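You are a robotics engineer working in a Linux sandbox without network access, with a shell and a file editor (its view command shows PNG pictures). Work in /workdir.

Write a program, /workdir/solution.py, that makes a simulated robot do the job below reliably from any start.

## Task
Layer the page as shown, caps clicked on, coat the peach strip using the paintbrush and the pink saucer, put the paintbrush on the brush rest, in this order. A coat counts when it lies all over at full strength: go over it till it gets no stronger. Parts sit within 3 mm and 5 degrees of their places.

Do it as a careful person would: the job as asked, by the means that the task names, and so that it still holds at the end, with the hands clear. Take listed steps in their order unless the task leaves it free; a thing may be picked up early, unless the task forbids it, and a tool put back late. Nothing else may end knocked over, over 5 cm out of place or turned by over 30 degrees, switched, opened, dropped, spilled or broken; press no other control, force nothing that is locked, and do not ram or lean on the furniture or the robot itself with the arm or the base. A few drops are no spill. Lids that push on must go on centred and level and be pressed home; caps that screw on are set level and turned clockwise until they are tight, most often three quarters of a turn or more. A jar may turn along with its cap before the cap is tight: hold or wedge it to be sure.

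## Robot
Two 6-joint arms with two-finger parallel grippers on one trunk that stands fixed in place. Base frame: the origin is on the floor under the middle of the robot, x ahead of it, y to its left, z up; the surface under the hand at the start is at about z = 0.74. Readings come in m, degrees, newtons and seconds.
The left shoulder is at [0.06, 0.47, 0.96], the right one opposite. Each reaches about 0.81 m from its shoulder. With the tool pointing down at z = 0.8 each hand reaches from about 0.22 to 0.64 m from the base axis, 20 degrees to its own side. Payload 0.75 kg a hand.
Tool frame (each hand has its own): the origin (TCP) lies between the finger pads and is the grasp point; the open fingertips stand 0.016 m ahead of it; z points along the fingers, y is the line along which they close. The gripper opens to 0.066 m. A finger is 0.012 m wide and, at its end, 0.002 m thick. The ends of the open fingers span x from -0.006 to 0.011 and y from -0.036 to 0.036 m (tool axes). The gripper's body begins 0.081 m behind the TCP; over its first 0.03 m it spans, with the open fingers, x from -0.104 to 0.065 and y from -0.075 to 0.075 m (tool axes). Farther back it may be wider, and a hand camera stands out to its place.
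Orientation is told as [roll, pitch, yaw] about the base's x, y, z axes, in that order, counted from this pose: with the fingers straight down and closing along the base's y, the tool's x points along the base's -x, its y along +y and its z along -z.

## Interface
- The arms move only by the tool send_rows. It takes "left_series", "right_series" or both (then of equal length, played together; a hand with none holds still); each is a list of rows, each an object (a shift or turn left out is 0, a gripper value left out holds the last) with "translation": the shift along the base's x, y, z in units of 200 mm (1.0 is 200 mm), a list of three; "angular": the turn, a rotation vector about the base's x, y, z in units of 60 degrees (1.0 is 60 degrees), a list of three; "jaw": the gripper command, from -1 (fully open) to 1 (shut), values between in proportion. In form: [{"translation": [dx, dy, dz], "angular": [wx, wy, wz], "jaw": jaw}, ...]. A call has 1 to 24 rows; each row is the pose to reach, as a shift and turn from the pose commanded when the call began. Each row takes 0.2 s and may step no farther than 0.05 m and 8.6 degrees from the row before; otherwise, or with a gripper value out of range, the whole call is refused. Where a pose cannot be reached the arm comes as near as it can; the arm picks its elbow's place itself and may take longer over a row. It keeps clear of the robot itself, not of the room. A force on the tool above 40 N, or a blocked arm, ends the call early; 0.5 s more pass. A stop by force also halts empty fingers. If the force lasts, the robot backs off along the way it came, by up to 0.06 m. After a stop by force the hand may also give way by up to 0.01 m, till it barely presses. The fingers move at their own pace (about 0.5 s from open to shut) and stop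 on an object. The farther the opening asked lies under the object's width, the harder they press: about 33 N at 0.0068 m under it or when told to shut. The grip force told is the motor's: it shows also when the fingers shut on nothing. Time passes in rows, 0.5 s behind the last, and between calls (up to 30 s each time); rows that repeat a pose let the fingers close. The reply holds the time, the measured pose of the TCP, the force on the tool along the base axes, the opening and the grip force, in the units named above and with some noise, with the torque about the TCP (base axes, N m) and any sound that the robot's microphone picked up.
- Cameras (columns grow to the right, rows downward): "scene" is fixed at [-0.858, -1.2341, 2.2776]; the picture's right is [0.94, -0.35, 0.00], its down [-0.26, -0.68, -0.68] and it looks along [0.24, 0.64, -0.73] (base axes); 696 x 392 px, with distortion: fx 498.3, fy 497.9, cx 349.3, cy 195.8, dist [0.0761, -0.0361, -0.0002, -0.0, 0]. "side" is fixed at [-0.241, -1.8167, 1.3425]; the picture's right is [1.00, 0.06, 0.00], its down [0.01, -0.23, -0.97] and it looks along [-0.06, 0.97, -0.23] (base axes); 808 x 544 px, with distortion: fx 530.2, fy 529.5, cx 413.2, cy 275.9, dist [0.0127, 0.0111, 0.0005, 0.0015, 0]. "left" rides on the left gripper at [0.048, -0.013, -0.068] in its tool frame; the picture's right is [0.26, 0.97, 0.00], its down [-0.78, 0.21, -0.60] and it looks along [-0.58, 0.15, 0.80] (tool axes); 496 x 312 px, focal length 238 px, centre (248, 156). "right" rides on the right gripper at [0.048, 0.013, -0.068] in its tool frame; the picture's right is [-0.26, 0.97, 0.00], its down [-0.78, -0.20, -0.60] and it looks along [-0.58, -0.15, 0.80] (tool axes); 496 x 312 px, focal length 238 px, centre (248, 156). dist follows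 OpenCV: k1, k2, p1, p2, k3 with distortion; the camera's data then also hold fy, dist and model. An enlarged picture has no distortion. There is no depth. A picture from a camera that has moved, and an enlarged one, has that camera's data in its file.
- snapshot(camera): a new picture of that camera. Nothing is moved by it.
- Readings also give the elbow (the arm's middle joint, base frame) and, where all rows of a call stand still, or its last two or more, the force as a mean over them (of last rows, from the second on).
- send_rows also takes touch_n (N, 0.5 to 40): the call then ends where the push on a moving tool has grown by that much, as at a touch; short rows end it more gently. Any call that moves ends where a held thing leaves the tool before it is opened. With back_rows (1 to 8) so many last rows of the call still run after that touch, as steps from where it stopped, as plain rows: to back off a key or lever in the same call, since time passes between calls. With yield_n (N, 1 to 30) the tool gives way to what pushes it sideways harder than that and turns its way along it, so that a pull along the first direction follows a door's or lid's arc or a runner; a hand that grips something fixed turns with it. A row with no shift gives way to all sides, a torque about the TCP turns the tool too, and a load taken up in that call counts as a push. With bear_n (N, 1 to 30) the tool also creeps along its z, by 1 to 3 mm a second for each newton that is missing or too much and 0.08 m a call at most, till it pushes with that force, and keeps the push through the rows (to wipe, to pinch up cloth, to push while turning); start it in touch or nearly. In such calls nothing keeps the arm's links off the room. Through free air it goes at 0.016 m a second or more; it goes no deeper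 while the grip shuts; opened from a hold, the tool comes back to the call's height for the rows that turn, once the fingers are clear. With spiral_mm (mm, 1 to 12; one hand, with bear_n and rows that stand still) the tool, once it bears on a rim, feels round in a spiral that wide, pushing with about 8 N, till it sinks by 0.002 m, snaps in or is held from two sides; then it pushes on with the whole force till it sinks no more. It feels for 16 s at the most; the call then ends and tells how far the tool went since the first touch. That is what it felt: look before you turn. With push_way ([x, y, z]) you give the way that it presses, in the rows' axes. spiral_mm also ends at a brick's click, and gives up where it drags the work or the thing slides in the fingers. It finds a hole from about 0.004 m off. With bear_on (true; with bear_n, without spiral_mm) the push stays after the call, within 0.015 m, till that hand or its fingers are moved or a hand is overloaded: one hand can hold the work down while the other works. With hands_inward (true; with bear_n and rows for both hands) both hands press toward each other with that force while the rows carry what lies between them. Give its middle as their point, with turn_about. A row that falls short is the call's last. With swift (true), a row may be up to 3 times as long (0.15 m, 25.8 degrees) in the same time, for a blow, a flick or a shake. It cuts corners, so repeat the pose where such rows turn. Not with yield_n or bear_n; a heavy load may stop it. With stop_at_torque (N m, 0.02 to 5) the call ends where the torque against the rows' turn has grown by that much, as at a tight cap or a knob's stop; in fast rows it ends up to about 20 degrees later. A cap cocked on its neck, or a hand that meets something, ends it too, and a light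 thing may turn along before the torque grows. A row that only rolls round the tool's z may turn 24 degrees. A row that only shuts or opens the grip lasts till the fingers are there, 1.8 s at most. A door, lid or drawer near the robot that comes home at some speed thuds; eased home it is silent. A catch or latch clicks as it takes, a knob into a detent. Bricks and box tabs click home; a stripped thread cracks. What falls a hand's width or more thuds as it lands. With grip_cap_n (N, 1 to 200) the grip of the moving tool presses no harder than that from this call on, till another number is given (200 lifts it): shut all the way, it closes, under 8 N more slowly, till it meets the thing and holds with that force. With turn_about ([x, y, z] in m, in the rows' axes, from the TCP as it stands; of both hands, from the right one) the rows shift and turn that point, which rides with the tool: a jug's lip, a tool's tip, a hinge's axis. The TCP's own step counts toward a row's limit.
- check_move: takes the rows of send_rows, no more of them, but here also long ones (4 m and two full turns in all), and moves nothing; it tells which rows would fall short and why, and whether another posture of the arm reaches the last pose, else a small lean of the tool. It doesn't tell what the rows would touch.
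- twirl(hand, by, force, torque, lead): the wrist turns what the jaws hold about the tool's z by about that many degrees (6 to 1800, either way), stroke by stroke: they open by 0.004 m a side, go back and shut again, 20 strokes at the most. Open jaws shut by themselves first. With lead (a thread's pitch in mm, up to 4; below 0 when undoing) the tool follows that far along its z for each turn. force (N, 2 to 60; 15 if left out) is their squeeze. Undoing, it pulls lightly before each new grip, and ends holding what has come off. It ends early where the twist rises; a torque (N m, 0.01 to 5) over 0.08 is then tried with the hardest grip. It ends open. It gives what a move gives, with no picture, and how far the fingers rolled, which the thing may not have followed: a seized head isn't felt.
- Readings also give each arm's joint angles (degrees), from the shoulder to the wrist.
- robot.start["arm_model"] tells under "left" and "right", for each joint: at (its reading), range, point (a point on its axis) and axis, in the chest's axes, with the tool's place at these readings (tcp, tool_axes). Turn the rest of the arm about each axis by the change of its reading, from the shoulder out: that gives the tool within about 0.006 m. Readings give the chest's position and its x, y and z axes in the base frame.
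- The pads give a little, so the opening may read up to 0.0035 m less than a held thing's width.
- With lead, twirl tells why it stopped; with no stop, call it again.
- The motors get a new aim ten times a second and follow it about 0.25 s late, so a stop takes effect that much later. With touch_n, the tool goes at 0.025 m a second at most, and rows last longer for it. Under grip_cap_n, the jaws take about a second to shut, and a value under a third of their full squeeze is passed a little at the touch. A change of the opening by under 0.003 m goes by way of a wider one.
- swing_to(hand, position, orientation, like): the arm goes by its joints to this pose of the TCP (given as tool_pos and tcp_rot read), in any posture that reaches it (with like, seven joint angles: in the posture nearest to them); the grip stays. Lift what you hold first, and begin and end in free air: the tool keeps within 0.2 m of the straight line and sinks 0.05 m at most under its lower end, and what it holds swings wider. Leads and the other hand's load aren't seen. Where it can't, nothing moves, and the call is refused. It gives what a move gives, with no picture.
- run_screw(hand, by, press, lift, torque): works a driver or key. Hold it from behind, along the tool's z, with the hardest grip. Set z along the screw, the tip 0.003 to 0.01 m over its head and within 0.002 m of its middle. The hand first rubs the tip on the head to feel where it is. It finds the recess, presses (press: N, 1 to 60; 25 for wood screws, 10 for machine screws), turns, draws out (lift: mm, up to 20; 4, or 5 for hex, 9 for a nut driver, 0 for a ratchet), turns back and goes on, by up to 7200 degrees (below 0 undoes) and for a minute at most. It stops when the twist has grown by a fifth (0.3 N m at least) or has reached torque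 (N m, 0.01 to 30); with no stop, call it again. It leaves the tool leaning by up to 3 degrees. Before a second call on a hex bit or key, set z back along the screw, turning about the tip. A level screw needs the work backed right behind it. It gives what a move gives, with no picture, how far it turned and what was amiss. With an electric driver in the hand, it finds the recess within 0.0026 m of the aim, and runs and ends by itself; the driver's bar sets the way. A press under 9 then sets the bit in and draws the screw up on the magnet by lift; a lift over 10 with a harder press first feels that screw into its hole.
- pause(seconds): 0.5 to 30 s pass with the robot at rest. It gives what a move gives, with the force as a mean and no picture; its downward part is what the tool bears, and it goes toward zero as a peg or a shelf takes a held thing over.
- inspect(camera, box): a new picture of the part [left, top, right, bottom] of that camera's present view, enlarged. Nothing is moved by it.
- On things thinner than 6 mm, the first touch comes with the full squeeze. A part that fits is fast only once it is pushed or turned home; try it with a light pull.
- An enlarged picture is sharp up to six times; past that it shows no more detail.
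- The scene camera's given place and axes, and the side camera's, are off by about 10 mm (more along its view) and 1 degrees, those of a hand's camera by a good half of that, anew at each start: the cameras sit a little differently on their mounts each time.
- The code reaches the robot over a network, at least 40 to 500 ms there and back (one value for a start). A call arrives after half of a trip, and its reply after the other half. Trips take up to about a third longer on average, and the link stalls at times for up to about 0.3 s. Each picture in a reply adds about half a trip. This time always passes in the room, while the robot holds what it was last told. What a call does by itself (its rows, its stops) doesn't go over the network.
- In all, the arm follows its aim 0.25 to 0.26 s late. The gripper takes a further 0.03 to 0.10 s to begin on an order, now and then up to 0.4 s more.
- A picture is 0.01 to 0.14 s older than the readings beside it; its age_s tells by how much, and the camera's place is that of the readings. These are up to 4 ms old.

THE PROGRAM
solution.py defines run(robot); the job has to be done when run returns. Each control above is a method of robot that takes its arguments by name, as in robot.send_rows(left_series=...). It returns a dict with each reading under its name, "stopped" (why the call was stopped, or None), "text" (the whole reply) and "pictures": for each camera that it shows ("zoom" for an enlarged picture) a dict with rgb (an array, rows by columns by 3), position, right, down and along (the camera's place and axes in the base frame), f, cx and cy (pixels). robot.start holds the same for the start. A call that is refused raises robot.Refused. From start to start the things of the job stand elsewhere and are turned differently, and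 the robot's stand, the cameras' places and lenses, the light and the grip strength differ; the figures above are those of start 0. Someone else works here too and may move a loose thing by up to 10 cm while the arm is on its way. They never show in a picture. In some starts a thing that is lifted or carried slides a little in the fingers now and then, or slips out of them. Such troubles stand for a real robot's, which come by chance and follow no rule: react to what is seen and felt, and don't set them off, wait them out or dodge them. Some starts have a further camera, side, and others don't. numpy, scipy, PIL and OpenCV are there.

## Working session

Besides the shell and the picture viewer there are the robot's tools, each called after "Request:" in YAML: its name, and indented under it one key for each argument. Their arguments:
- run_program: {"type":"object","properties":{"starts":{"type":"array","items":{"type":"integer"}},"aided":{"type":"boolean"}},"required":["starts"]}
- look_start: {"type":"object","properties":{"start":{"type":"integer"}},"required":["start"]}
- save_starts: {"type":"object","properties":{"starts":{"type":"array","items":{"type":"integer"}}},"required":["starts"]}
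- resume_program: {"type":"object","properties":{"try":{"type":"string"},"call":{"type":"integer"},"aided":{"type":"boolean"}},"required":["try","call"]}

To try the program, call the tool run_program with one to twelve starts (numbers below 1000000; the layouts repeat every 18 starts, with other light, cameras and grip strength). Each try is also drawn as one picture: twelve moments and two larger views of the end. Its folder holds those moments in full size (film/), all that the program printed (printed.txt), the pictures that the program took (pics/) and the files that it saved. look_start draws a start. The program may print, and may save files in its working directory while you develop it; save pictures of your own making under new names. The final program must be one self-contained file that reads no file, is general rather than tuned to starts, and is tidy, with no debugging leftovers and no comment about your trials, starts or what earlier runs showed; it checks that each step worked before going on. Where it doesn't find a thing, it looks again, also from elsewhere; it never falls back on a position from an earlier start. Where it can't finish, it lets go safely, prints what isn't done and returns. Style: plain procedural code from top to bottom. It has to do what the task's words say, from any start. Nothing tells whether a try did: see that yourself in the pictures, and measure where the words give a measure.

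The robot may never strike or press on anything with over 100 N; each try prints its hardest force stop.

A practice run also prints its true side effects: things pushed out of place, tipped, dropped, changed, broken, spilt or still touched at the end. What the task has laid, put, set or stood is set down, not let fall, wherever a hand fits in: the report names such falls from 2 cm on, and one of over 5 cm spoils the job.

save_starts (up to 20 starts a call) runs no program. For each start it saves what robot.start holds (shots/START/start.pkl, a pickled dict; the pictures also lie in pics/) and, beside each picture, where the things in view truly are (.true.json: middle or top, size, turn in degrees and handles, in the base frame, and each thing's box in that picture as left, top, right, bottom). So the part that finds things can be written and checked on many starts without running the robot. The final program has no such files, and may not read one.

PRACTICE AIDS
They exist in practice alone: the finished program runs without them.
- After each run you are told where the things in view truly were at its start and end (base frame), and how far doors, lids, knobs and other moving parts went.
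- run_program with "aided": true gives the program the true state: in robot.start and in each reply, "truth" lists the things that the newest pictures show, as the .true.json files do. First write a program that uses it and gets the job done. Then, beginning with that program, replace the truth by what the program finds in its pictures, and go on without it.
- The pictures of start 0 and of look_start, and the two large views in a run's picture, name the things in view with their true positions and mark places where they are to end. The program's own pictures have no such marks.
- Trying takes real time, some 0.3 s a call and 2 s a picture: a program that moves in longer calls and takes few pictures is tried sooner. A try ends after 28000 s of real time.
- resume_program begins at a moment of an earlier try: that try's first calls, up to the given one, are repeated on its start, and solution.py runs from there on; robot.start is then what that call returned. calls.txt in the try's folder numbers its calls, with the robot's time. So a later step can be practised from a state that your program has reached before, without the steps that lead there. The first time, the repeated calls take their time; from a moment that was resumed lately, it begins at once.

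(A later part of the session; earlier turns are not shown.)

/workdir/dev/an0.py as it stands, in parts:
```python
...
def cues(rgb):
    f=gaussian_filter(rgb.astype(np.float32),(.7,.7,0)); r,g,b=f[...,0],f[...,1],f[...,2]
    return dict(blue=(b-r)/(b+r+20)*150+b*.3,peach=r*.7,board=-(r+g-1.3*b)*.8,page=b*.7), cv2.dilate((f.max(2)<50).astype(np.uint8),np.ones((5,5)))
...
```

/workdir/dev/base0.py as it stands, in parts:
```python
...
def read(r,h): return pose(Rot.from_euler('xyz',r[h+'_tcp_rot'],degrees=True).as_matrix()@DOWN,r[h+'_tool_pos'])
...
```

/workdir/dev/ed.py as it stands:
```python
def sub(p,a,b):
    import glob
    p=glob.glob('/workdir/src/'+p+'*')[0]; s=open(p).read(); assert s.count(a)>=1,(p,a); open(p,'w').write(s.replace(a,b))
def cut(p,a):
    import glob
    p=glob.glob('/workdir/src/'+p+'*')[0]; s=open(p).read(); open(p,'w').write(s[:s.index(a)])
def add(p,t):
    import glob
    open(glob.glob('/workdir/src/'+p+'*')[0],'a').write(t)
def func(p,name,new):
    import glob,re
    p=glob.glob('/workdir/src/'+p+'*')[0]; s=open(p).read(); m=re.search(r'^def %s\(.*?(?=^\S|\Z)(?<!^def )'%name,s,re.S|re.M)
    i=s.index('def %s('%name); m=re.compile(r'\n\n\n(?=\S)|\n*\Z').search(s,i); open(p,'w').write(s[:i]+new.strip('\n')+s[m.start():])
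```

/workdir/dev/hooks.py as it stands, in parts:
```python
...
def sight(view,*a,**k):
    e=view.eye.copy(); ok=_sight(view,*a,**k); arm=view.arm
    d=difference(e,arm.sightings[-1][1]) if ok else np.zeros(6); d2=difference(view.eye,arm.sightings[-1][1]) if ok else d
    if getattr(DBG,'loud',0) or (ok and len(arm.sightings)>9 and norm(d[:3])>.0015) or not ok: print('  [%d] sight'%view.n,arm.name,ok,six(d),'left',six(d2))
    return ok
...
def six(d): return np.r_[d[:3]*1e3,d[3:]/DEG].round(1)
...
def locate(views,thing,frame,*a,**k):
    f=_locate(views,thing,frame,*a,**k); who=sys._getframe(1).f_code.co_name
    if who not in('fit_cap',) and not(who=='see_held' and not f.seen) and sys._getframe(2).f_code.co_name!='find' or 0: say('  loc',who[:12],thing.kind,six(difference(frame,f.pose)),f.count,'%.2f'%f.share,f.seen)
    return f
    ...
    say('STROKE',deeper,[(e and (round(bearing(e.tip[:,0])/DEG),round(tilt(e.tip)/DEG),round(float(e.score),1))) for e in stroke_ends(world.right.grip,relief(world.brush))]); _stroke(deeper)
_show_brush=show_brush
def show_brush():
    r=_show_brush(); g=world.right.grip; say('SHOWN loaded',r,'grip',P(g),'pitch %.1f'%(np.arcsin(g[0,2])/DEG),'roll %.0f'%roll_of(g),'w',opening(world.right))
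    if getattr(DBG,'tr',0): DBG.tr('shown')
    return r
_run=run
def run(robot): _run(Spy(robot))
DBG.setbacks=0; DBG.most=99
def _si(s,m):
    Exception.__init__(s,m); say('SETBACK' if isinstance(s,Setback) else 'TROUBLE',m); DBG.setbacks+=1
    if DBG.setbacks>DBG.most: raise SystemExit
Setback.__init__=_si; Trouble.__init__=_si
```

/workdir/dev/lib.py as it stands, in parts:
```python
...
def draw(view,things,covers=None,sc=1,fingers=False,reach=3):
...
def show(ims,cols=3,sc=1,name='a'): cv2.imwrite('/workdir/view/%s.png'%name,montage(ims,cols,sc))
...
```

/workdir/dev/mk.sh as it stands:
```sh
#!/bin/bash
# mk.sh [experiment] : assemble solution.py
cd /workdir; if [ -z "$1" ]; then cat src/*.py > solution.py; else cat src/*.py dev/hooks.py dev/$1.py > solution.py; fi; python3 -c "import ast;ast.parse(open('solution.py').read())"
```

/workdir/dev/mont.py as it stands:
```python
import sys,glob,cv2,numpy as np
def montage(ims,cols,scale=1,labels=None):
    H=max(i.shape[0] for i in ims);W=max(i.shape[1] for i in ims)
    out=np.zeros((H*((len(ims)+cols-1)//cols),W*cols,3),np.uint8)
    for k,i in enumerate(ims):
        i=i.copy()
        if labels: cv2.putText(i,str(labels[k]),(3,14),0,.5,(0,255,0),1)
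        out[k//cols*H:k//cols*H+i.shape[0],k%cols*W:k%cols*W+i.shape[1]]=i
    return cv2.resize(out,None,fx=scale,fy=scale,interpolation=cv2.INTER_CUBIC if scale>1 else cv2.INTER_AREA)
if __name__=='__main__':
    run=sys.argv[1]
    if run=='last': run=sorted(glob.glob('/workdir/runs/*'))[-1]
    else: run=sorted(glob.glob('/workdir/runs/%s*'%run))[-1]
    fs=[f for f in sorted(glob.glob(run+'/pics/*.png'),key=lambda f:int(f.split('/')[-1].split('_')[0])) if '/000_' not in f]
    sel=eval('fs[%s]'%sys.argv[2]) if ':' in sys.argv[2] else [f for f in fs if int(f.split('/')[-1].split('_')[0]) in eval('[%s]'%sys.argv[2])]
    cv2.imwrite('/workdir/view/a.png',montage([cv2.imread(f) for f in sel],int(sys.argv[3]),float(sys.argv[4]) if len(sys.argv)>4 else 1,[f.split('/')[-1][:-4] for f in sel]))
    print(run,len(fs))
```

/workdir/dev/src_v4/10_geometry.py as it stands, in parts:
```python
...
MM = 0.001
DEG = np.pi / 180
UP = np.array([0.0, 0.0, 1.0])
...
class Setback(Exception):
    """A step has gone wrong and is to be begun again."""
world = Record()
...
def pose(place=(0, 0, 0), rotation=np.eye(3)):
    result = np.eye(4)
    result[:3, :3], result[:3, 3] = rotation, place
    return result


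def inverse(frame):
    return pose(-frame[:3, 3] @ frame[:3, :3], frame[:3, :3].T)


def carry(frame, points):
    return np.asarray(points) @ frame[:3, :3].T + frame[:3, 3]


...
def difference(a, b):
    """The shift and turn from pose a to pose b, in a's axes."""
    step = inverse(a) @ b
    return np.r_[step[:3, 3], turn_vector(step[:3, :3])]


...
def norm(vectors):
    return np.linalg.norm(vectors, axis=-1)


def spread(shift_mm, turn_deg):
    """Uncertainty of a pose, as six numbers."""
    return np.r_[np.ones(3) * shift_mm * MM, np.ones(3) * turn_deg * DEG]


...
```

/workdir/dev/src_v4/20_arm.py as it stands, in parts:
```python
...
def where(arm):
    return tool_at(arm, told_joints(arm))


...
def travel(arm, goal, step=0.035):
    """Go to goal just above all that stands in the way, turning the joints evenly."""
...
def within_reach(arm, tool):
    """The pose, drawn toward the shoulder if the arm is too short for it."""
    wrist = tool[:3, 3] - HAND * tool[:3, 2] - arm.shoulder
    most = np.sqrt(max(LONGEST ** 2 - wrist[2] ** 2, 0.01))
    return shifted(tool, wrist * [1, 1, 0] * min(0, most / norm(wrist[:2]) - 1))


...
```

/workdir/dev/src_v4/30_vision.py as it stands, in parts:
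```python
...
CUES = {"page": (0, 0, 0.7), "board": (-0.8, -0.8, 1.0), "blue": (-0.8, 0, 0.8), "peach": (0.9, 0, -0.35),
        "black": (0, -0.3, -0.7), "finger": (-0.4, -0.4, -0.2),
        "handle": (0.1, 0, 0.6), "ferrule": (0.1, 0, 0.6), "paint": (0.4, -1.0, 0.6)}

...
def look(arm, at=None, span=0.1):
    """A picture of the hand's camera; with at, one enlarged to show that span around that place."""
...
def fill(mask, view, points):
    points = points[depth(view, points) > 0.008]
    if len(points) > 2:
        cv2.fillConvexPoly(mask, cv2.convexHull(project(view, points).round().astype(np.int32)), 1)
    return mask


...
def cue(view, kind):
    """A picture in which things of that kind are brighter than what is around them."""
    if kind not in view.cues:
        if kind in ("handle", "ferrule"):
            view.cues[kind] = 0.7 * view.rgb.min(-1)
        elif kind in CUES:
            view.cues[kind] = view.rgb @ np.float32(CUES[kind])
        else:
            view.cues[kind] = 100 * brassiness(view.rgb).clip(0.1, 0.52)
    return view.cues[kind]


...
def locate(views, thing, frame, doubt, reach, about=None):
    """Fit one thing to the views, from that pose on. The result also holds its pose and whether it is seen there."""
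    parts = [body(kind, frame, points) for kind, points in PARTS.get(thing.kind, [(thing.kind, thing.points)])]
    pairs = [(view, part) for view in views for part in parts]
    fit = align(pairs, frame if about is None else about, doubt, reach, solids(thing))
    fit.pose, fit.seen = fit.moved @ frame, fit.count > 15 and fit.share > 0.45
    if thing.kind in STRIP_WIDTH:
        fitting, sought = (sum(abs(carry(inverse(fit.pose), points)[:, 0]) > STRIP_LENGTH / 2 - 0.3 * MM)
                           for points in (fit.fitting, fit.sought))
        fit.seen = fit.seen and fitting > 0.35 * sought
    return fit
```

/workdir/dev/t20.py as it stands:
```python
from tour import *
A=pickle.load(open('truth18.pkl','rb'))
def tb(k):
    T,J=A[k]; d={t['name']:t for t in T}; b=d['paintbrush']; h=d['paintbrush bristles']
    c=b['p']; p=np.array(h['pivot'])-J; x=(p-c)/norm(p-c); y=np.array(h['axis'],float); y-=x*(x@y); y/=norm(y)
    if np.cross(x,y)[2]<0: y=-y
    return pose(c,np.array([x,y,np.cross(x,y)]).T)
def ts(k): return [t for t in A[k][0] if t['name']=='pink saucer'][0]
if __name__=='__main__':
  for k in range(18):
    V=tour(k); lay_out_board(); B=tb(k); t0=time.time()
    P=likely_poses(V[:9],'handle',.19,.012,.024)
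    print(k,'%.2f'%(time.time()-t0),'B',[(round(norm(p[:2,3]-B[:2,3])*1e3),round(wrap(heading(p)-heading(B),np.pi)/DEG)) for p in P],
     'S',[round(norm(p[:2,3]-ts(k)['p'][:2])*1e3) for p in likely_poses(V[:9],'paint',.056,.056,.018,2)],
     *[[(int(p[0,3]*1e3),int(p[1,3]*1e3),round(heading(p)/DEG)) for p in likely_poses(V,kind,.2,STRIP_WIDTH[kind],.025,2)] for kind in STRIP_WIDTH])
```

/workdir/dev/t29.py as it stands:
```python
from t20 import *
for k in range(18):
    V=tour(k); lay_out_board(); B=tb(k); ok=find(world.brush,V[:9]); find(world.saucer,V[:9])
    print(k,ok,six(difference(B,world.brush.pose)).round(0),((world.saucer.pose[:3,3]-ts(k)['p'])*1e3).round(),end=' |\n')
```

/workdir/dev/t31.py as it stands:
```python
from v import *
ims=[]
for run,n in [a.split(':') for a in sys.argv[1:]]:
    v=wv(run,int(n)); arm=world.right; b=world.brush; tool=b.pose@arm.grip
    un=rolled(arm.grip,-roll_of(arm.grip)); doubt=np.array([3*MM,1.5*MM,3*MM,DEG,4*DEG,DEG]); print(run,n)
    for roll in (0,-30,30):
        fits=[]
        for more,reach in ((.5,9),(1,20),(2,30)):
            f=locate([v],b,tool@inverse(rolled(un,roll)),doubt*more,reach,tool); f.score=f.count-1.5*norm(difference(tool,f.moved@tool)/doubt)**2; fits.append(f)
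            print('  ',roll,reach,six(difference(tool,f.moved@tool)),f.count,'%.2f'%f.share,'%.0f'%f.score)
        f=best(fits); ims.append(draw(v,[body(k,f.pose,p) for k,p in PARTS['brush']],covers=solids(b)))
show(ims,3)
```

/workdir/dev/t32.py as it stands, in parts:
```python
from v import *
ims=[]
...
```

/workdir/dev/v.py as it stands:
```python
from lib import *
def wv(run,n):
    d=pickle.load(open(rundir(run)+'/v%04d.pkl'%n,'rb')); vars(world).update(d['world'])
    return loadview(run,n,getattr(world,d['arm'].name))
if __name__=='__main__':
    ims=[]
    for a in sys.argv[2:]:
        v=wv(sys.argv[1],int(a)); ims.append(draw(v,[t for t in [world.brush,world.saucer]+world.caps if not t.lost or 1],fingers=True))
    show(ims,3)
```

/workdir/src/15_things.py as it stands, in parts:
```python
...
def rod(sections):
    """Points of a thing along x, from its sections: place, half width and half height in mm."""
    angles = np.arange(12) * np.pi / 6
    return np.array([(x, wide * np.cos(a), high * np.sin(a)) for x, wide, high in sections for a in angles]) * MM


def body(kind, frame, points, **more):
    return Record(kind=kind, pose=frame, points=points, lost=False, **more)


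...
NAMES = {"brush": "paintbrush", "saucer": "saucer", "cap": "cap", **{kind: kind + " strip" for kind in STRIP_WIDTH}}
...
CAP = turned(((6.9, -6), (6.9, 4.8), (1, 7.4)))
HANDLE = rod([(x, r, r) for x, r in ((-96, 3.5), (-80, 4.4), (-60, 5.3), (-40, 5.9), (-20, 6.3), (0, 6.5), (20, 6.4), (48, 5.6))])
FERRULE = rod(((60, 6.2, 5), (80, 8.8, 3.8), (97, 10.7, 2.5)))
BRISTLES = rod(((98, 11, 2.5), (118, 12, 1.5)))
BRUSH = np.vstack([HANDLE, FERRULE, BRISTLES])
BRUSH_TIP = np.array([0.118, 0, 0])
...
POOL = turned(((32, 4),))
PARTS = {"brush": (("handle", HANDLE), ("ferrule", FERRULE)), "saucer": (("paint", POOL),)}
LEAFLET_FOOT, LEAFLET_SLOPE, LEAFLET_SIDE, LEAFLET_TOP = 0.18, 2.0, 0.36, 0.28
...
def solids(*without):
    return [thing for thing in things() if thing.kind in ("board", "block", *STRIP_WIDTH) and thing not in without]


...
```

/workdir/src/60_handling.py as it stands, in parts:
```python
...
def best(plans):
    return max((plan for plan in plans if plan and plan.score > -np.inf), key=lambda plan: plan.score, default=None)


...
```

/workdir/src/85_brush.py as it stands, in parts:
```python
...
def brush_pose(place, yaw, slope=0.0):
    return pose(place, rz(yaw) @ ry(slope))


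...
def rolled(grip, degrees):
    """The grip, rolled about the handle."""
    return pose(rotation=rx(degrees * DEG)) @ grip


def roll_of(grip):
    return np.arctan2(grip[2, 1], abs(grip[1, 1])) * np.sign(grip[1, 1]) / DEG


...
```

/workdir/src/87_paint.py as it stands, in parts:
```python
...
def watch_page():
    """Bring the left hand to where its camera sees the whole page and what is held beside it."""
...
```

View /workdir/view/a.png

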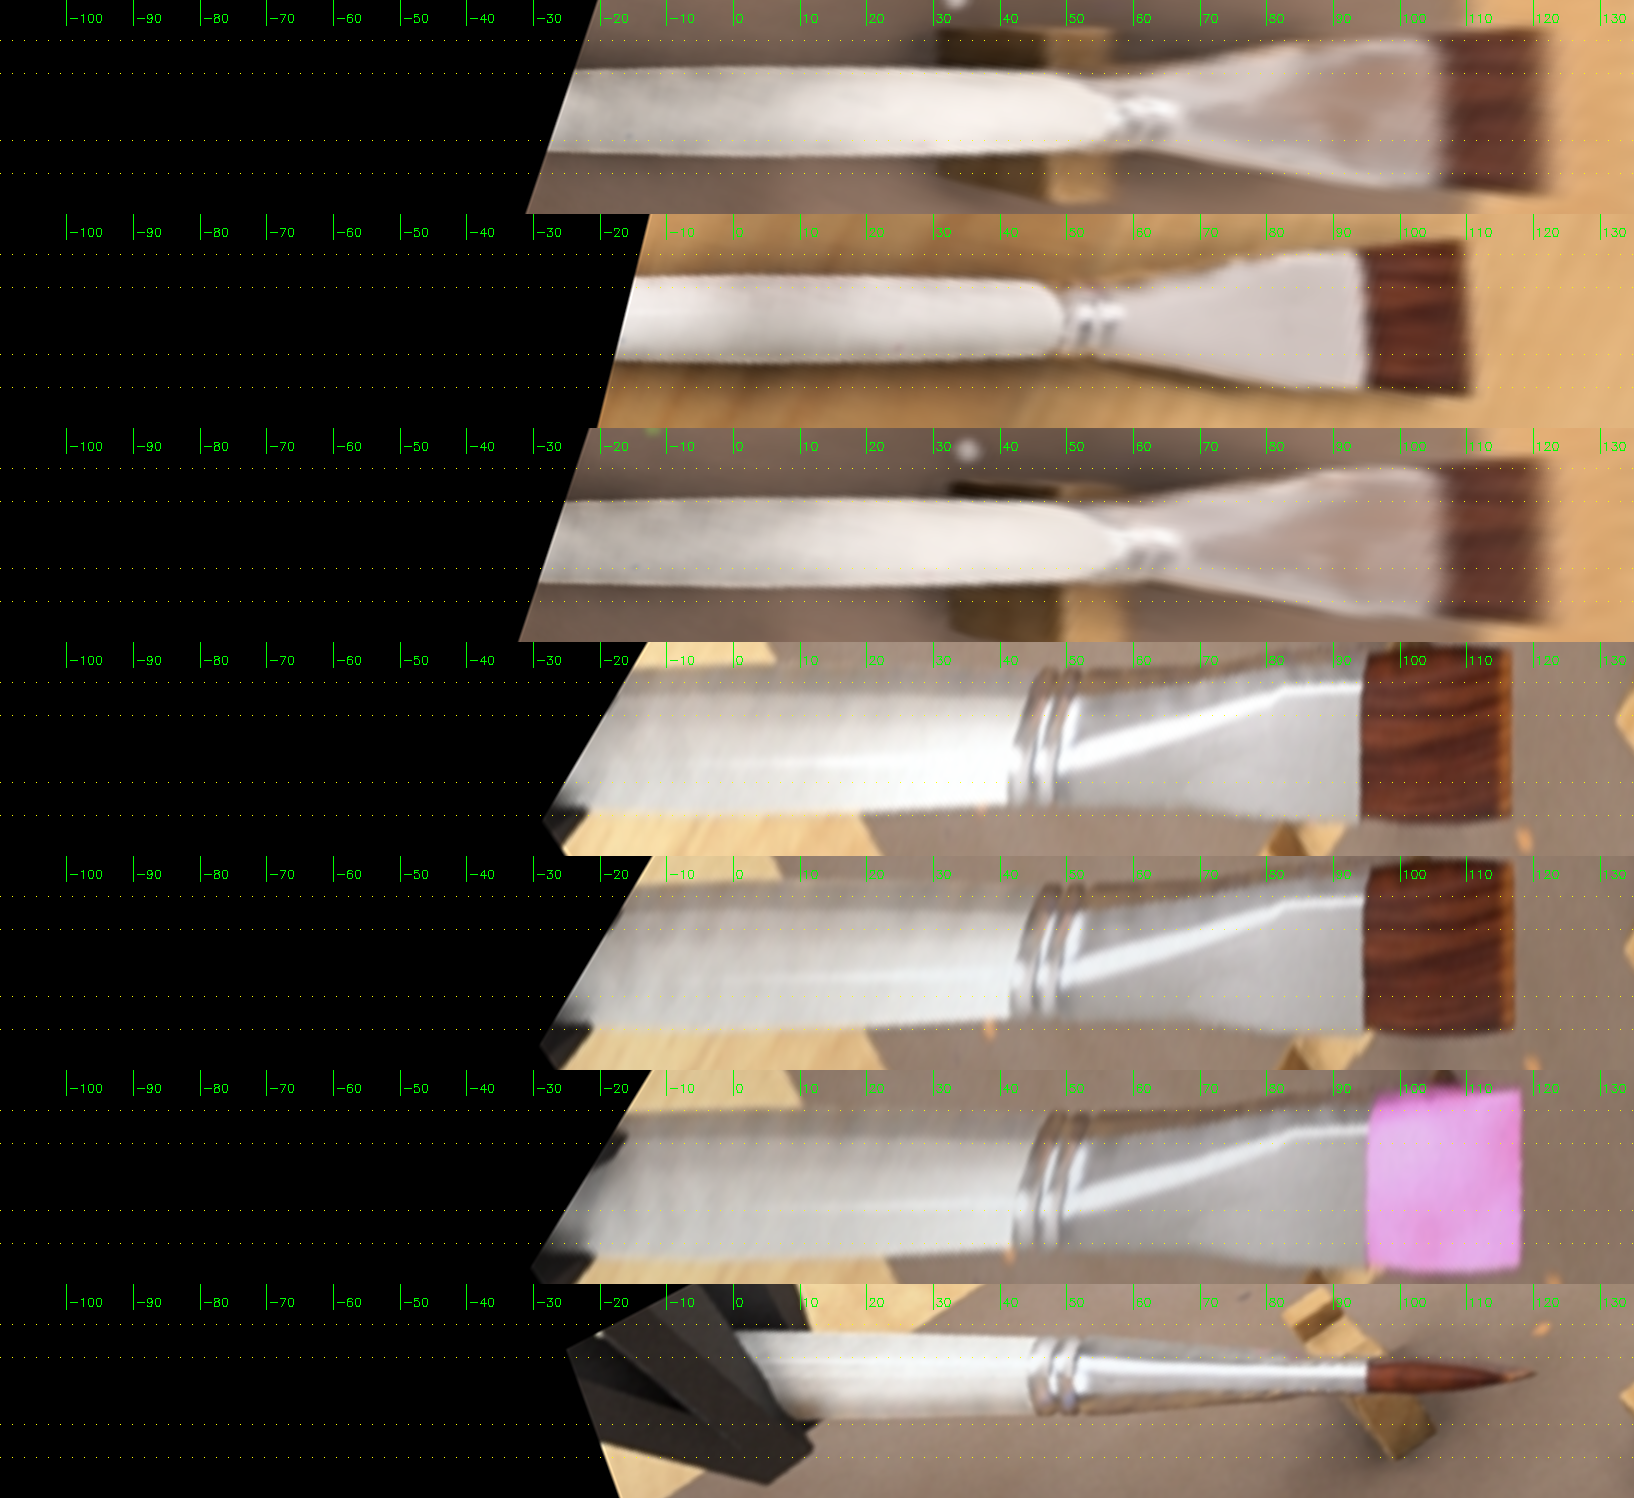

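```bash
cd /workdir/dev; python3 - <<'E'
from ed import *
sub('15','(20, 6.4), (48, 5.6))','(20, 6.4), (45, 5.7))')
sub('15','FERRULE = rod(((60, 6.2, 5), (80, 8.8, 3.8), (97, 10.7, 2.5)))\nBRISTLES = rod(((98, 11, 2.5), (118, 12, 1.5)))','FERRULE = rod(((58, 5.8, 5), (82, 9.4, 2.9), (95.5, 10.5, 2.3)))\nBRISTLES = rod(((96, 10.5, 2.2), (105, 11.7, 2.2), (118, 11.8, 0.5)))')
sub('15','("ferrule", FERRULE)), "saucer"','("ferrule", FERRULE), ("bristles", BRISTLES)), "saucer"')
sub('30','"paint": (0.4, -1.0, 0.6)}','"paint": (0.4, -1.0, 0.6), "bristles": (0.5, -1.0, 0.5)}')
sub('30','''        elif kind in CUES:
''','''        elif kind == "bristles":
            view.cues[kind] = 150 * view.rgb @ np.float32(CUES[kind]) / (view.rgb[..., 1] + 30)
        elif kind in CUES:
''')
E
python3 t31.py 050:483 050:464 047:480 047:494 047:532 048:493 049:538; python3 - <<'E'
import cv2
a=cv2.imread('/workdir/view/a.png'); cv2.imwrite('/workdir/view/a.png',cv2.resize(a,None,fx=.8,fy=.8,interpolation=cv2.INTER_AREA))
E
```

```text
050 483
   0 9 [-0.88 -0.69 -3.87 -0.04  4.19 -0.14] 45 0.23 40
   0 20 [-0.68 -0.78 -4.03  0.19  4.42 -0.04] 47 0.24 42
   0 30 [-1.46  0.88 -3.98 -0.36  1.91  1.51] 57 0.29 50
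   -30 9 [-0.16 -0.25 -3.54 -0.42  0.21  0.19] 82 0.44 80
   -30 20 [-0.4   0.04 -3.69 -1.06  0.23  0.66] 86 0.46 81
   -30 30 [-0.68  0.06 -3.48 -1.64  0.34  1.39] 84 0.46 75
   30 9 [-1.22 -0.34 -2.65 -0.06  0.5   0.01] 64 0.30 62
   30 20 [-1.87 -0.79 -4.84 -0.26  7.28 -0.08] 47 0.22 37
   30 30 [-1.35 -1.8  -4.42 -0.49  7.35  0.23] 47 0.23 36
050 464
   0 9 [-1.72  0.23  1.01 -0.24  2.2  -0.07] 88 0.43 87
   0 20 [-7.37  0.82  2.35 -0.07  2.53  0.37] 102 0.48 91
   0 30 [-8.14  2.59  1.43  1.63  2.72 -0.22] 97 0.45 76
   -30 9 [-0.22  0.32  1.98  0.16 -1.75  0.05] 38 0.20 37
   -30 20 [-7.39 -0.4   3.97  0.17 -1.46  0.11] 47 0.24 35
   -30 30 [-7.03  3.38  2.08  7.16  0.18 -1.08] 61 0.30 -34
   30 9 [-0.72  0.07  1.35 -0.   -0.32  0.09] 36 0.16 36
   30 20 [-7.07 -0.35  2.77 -0.56  4.37 -0.04] 71 0.32 59
   30 30 [-6.28 -3.28  5.1  -2.84  1.03 -0.9 ] 71 0.32 39
047 480
   0 9 [ 0.22  0.03  0.95  0.05 -2.52  0.12] 39 0.19 38
   0 20 [ 3.2   0.23 -1.79 -0.05 -2.59  0.53] 45 0.22 42
   0 30 [ -1.23   3.53  -0.81 -11.1   -5.54  11.62] 68 0.35 -331
   -30 9 [ 1.25  0.63  2.19  0.32 -5.29 -0.07] 93 0.48 89
   -30 20 [ 0.74  1.61  2.19  0.3  -6.18 -1.21] 106 0.55 97
   -30 30 [-0.74  4.89  0.92  1.67 -6.52 -3.21] 108 0.56 68
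   30 9 [-0.91 -0.28 -0.86  0.06  0.31 -0.06] 43 0.20 43
   30 20 [ 1.3  -0.35 -3.26 -0.06  0.29 -0.24] 44 0.21 42
   30 30 [ 4.55 -0.23  1.09  0.36 -6.93  0.82] 27 0.13 18
047 494
   0 9 [-2.89 -0.75 -1.69  0.08 -1.52  0.04] 52 0.25 50
   0 20 [-2.09 -0.43  0.08  0.06 -3.96  0.67] 50 0.24 47
   0 30 [ -4.18   0.47   1.98 -14.19  -5.73  11.96] 94 0.47 -429
   -30 9 [-1.83 -0.43 -0.03  0.25 -4.09  0.2 ] 43 0.22 41
   -30 20 [-3.58 -0.49  3.87  0.7  -7.74 -0.99] 111 0.56 98
   -30 30 [-3.94 -0.28  4.21  2.8  -8.67 -4.15] 109 0.55 59
   30 9 [-3.26 -0.81 -1.22  0.13 -1.32  0.02] 42 0.19 39
   30 20 [-3.17 -1.24 -1.19  0.2  -1.22 -0.05] 37 0.17 34
   30 30 [-1.1  -1.45  2.37  0.61 -6.49  0.24] 80 0.36 73
047 532
   0 9 [-0.51  0.38  0.35 -0.   -1.56 -0.08] 134 0.66 134
   0 20 [-1.27  1.38  0.14  0.21 -1.76 -0.91] 134 0.66 131
   0 30 [-3.24  4.84 -1.03  2.27 -1.68 -3.5 ] 143 0.70 99
   -30 9 [-1.19 -0.07  0.8  -0.06 -0.84 -0.01] 87 0.46 87
   -30 20 [-1.34 -0.01  0.86 -0.25 -0.98 -0.19] 88 0.46 87
   -30 30 [-5.33 10.56 -2.82  7.27 -0.53 -4.51] 66 0.34 -124
   30 9 [-0.72 -0.18 -1.13 -0.15  0.96  0.09] 71 0.33 71
   30 20 [-0.68 -0.3   0.41 -0.7  -1.23 -0.34] 87 0.40 86
   30 30 [ -3.41   1.1   -1.12 -14.64  -1.01  13.48] 124 0.60 -473
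048 493
   0 9 [ 2.17  0.91  0.61 -0.   -3.52  0.22] 67 0.31 64
   0 20 [ 3.39  0.4   1.18 -0.09 -3.49  0.33] 62 0.29 58
   0 30 [10.79 -6.61  7.07 -1.86 11.51 10.68] 81 0.40 -165
   -30 9 [ 1.7   0.79 -0.44  0.09 -0.01  0.19] 89 0.44 88
   -30 20 [ 1.75  0.72 -0.04  0.06 -0.77 -0.25] 91 0.45 90
   -30 30 [ 9.3  -2.58  4.52  3.32  2.18 -2.01] 89 0.44 44
   30 9 [ 2.96  1.04 -0.04  0.23 -3.76  0.43] 58 0.26 54
   30 20 [ 3.7   0.81  0.35  0.42 -3.39  0.55] 59 0.27 54
   30 30 [ 0.91 -3.08 11.97  8.88 26.57  7.41] 59 0.29 -238
049 538
   0 9 [-0.71 -0.9  -1.14 -0.3   2.43 -0.26] 60 0.28 58
   0 20 [-0.37 -0.95  0.83 -0.68 -1.07 -0.55] 60 0.28 58
   0 30 [ 5.29 -6.24  4.21 -5.68  8.38 10.12] 74 0.36 -168
   -30 9 [-0.51  0.01  0.64 -0.02 -1.65  0.03] 99 0.49 99
   -30 20 [-0.78  0.05  0.6  -0.41 -2.27 -0.03] 102 0.50 101
   -30 30 [-0.7  -0.16  0.8  -1.09 -2.89  0.17] 101 0.50 98
   30 9 [-1.35 -1.22 -0.57 -0.16  3.73 -0.45] 56 0.26 53
   30 20 [-1.21  0.04  1.33  0.55 -2.07  0.68] 50 0.23 48
   30 30 [ 3.08 -4.22 -1.17  1.75 10.13  0.54] 36 0.17 8
```

View /workdir/view/a.png

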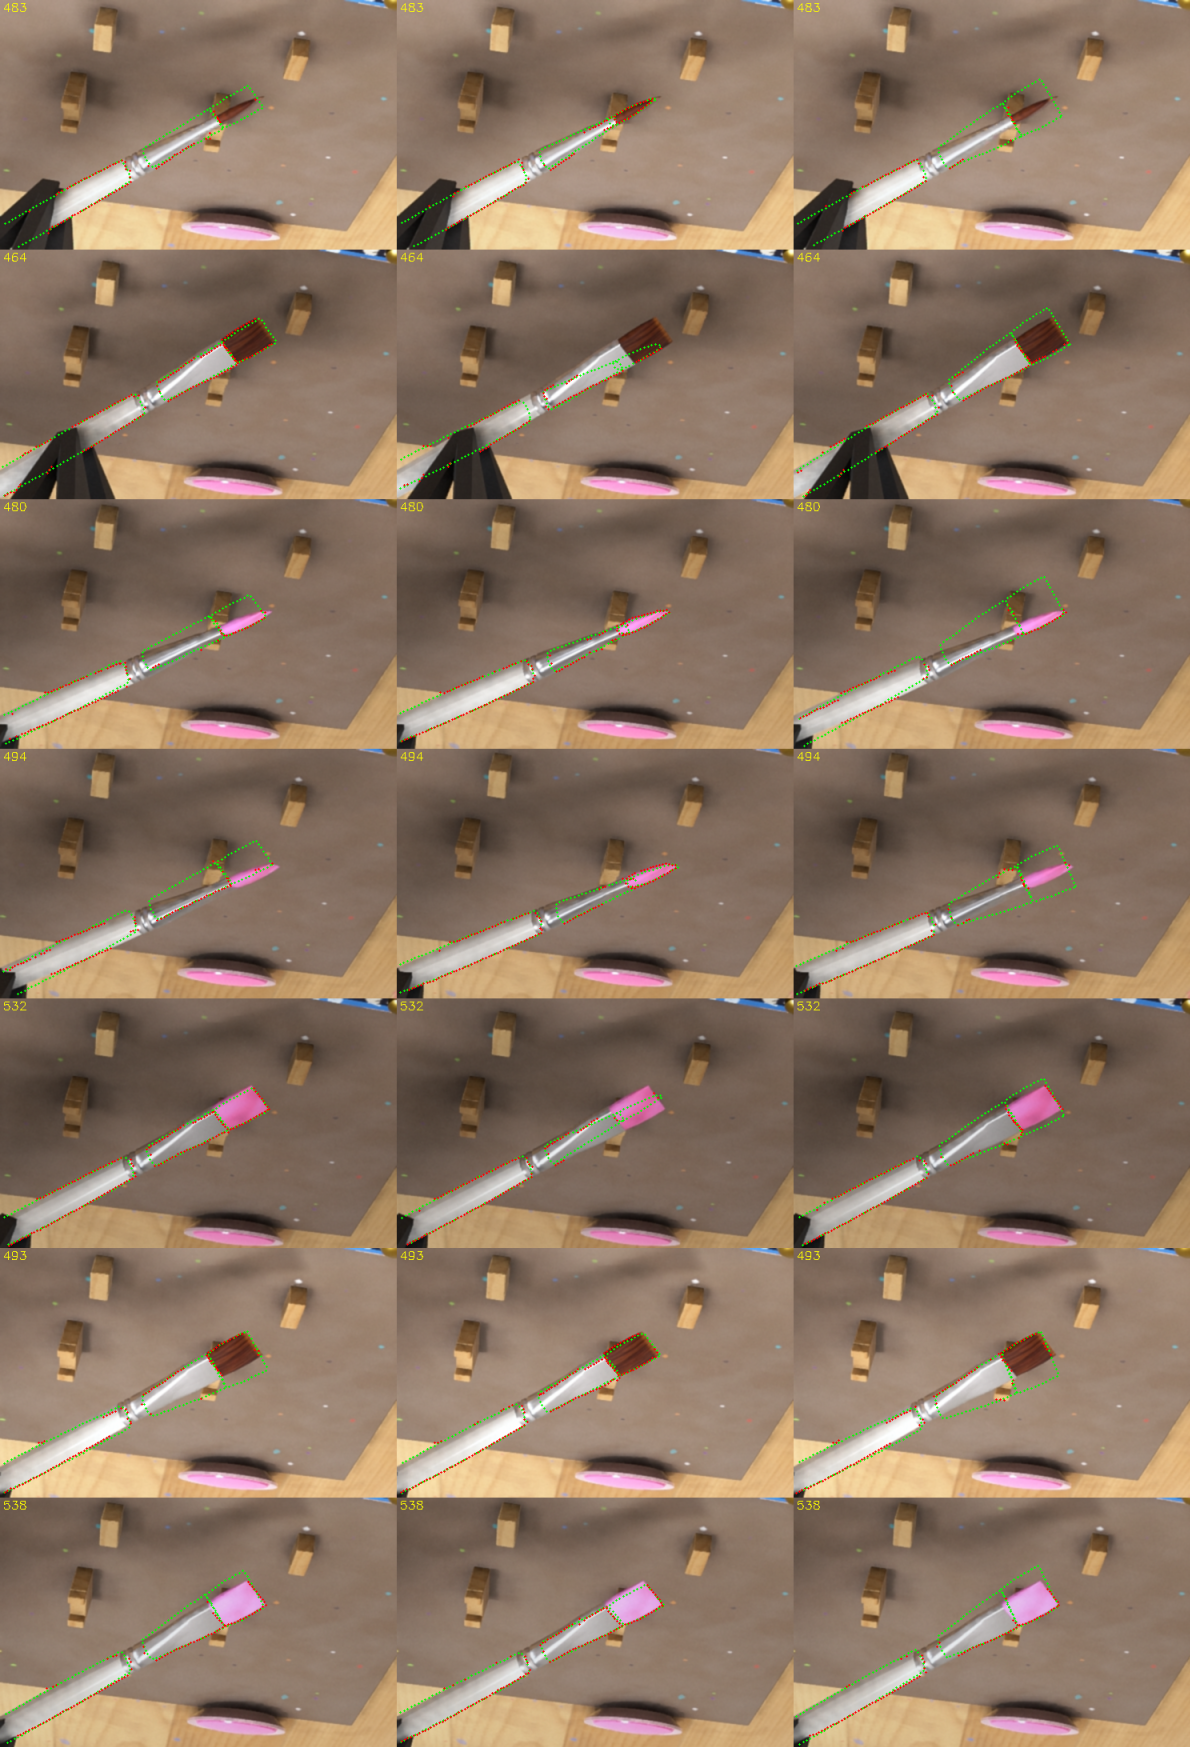

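```bash
cd /workdir/dev; python3 - <<'E'
from ed import *
func('60','see_held','''
def fit_grip(arm, view, grips, pivot, doubt):
    """Find how the held thing sits in the fingers: near one of these grips, but for a slip about the pivot (tool's frame)."""
    thing, tool, fits = arm.held, where(arm), []
    for grip, (more, reach) in product(grips, ((0.5, 9), (1, 20), (2, 30))):
        fit = locate([view], thing, tool @ inverse(grip), doubt * more, reach, tool @ pivot)
        fit.score = fit.count - 1.5 * norm(difference(tool @ pivot, fit.moved @ tool @ pivot) / doubt) ** 2
        fits.append(fit)
    fit = best(fit for fit in fits if fit.seen)
    if not fit:
        raise Setback("the %s sits badly in the fingers" % NAMES[thing.kind])
    thing.pose, arm.grip = fit.pose, inverse(fit.pose) @ tool


def see_held(arm):
    """Look at a strip or a cap in the fingers. Returns the view."""
    view = look(arm)
    sight(view)
    if arm.held.kind == "cap":
        view = look(arm, arm.held.pose[:3, 3] - 0.015 * UP)
    fit_grip(arm, view, [arm.grip], pose(), np.array([3 * MM, 0.6 * MM, 3 * MM, DEG, 4 * DEG, DEG]))
    return view
''')
func('87','show_brush','''
def show_brush():
    """Let the left camera find how the brush sits in the fingers. Returns whether there is paint on the bristles.

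    The handle has six sides, and under load it rolls till two of them lie against the pads.
    """
    arm = world.right
    travel(arm, within_reach(arm, brush_pose([0.03, -0.11, 0.06], 30 * DEG, 25 * DEG) @ pose(-BRUSH_TIP) @ arm.grip))
    watch_page()
    sight(look(world.left))
    view = look(world.left, carry(where(arm) @ inverse(arm.grip), [0.1, 0, 0]), 0.2)
    unrolled = rolled(arm.grip, -roll_of(arm.grip))
    fit_grip(arm, view, [rolled(unrolled, roll) for roll in (0, -30, 30)], inverse(unrolled) @ pose([unrolled[0, 3], 0, 0]),
             np.array([4 * MM, 1.2 * MM, 2 * MM, 3 * DEG, 4 * DEG, 0.7 * DEG]))
    inside = fill(np.zeros(view.fingers.shape, np.uint8), view, carry(world.brush.pose, BRISTLES)) > 0
    return np.sum(cue(view, "paint")[inside] > 30) > 0.25 * inside.sum()
''')
sub('30','fit.count > 15 and fit.share > 0.45','fit.count > 15 and fit.share > (0.35 if thing is world.right.held is world.brush else 0.45)')
s=open('hooks.py').read().replace("who=='see_held' and not f.seen","who=='fit_grip' and (not f.seen or thing.kind!='brush' and a[1]!=20)"); open('hooks.py','w').write(s)
E
cat > t31.py <<'E'
from v import *
ims=[]
for run,n in [a.split(':') for a in sys.argv[1:]]:
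    v=wv(run,int(n)); arm=world.right; b=world.brush; tool=b.pose@arm.grip; lib.where=lambda a:tool
    unrolled=rolled(arm.grip,-roll_of(arm.grip)); old=b.pose
    fit_grip(arm, v, [rolled(unrolled, roll) for roll in (0, -30, 30)], inverse(unrolled) @ pose([unrolled[0, 3], 0, 0]),np.array([4 * MM, 1.2 * MM, 2 * MM, 3 * DEG, 4 * DEG, 0.7 * DEG]))
    f=locate([v],b,b.pose,spread(.01,.01),2)
    inside = fill(np.zeros(v.fingers.shape, np.uint8), v, carry(world.brush.pose, BRISTLES)) > 0
    print(run,n,six(difference(old,b.pose)),roll_of(arm.grip).round(),f.count,round(f.share,2),np.percentile(cue(v,'paint')[inside],[25,50,75]).round())
    ims.append(draw(v,[body(k,b.pose,p) for k,p in PARTS['brush']],covers=solids(b)))
show(ims,3)
E
sed -i 's/^from v import \*/from v import *\nimport lib/' t31.py; python3 t31.py 050:483 050:504 050:464 047:480 047:494 047:532 048:493 048:517 048:504; python3 t29.py 2>&1 | tail -20
```

```text
050 483 [-2.03 -0.46  2.72 31.89  0.28 -0.03] -32.0 86 0.47 [ 6.  9. 12.]
050 504 [-1.86 -0.45  2.38 31.5   0.46 -0.11] -31.0 85 0.46 [ 6. 10. 12.]
050 464 [ 7.26  1.05  0.46 -4.42  2.7  -0.13] 2.0 109 0.51 [7. 8. 9.]
047 480 [ 1.72  0.96  0.48 37.42 -5.52  1.61] -40.0 107 0.56 [70. 83. 87.]
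047 494 [ 5.94  0.37  3.11 20.56 -7.06  1.96] -24.0 0 0.0 [61. 78. 86.]
047 532 [ 0.81  0.28  0.74 -2.79 -1.3   0.15] 3.0 135 0.66 [78. 81. 83.]
048 493 [-1.7   0.55 -0.71 -4.21  0.2  -0.15] -27.0 97 0.48 [ 9. 11. 11.]
048 517 [ 0.4   2.34  0.58 -3.46 -1.35  2.  ] -27.0 116 0.56 [ 8. 10. 11.]
048 504 [-1.33  0.62  0.12 -3.5  -0.56  0.58] -28.0 113 0.55 [ 9. 10. 11.]
0 True [ 1.  0.  0.  2. -0. -0.] [-0.  1.  1.] |
1 True [ 1.  0. -0.  0.  1.  0.] [-1.  1.  1.] |
2 True [ 1. -0. -0.  0. -0.  0.] [-1.  1.  1.] |
3 True [ 1.  0. -0.  0.  0. -0.] [-2.  1.  1.] |
4 True [ 1.  0. -0.  0.  1.  0.] [-2.  1.  1.] |
5 True [ 1.  1.  0.  1. -0. -0.] [-1.  1.  1.] |
6 True [ 0. -0.  1. -3. -0. -1.] [-2.  1.  1.] |
7 True [ 0.  1.  0.  5.  0. -0.] [-1. -1. -1.] |
8 True [ 1. -0.  1.  0.  0. -0.] [-1.  1.  1.] |
9 True [ 0. -0.  0. -1. -0.  1.] [-1.  0.  1.] |
10 True [ 1. -0. -0.  0.  1.  0.] [-1.  0.  2.] |
11 True [ 1. -0. -0.  0.  1.  0.] [ 1. -0. -1.] |
12 True [ 1. -0.  0. -3. -0. -0.] [-1.  0.  0.] |
13 True [-1. -1.  2.  1. -0.  0.] [-1.  1.  0.] |
14 True [ 1.  0. -0.  0.  1.  0.] [-1.  1.  1.] |
15 True [-0.  1.  0. -2. -0. -0.] [ 1.  1. -1.] |
16 True [ 2. -0.  1.  0.  0. -0.] [-1.  1. -1.] |
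17 True [-1.  0. -0. -0.  0. -0.] [ 0.  1. -1.] |
```

View /workdir/view/a.png

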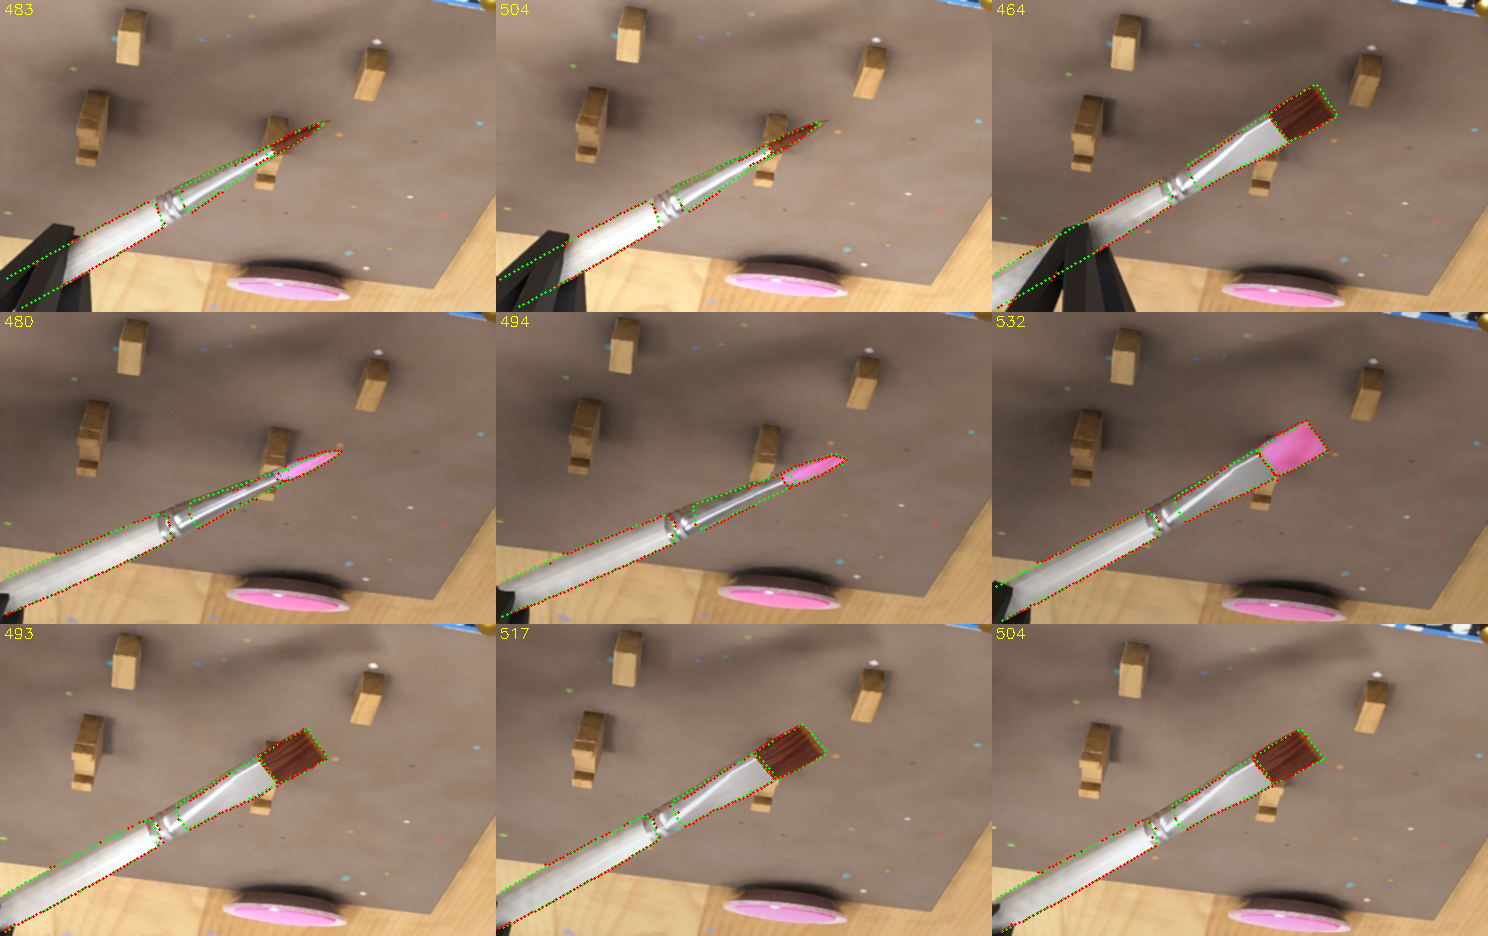

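```bash
cd /workdir/dev; cat > t33.py <<'E'
from v import *
import lib
v=wv('047',494); arm=world.right; b=world.brush; tool=b.pose@arm.grip; lib.where=lambda a:tool
unrolled=rolled(arm.grip,-roll_of(arm.grip)); old=b.pose
fit_grip(arm, v, [rolled(unrolled, roll) for roll in (0, -30, 30)], inverse(unrolled) @ pose([unrolled[0, 3], 0, 0]),np.array([4 * MM, 1.2 * MM, 2 * MM, 3 * DEG, 4 * DEG, 0.7 * DEG]))
print(b.pose[:3,:3]@b.pose[:3,:3].T, np.linalg.det(b.pose[:3,:3])-1, np.linalg.det(old[:3,:3])-1, np.linalg.det(arm.grip[:3,:3])-1,np.linalg.det(tool[:3,:3])-1)
f=locate([v],b,b.pose,spread(.01,.01),2); print(f.moved,f.count)
E
python3 t33.py
```

```text
[[ 1.0056  0.0002 -0.0024]
 [ 0.0002  1.0058 -0.0005]
 [-0.0024 -0.0005  1.0005]] 0.00595155976709516 3.043081784515067e-05 0.006012784555994077 6.0862561725105735e-05
[[ 1.0461  0.0017 -0.0193  0.005 ]
 [ 0.0017  1.047  -0.0041  0.008 ]
 [-0.0193 -0.0041  1.0043 -0.0022]
 [ 0.      0.      0.      1.    ]] 0
```

```bash
cd /workdir/dev; python3 - <<'E'
from ed import *
sub('10','''def inverse(frame):
    return pose(-frame[:3, 3] @ frame[:3, :3], frame[:3, :3].T)''','''def inverse(frame):
    return np.linalg.inv(frame)''')
sub('87','''0.7 * DEG]))
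''','''0.7 * DEG]))
    roll = roll_of(arm.grip)
    if abs(roll) > 15:
        arm.grip = rolled(arm.grip, np.copysign(30, roll) - roll)
''')
E
python3 t33.py; ./mk.sh x26
```

```text
[[ 1.  0. -0.]
 [ 0.  1. -0.]
 [-0. -0.  1.]] 3.043081785336632e-05 3.043081784515067e-05 3.043081783737911e-05 6.0862561725105735e-05
[[ 1.  0. -0.  0.]
 [-0.  1. -0.  0.]
 [ 0.  0.  1.  0.]
 [ 0.  0.  0.  1.]] 108
```

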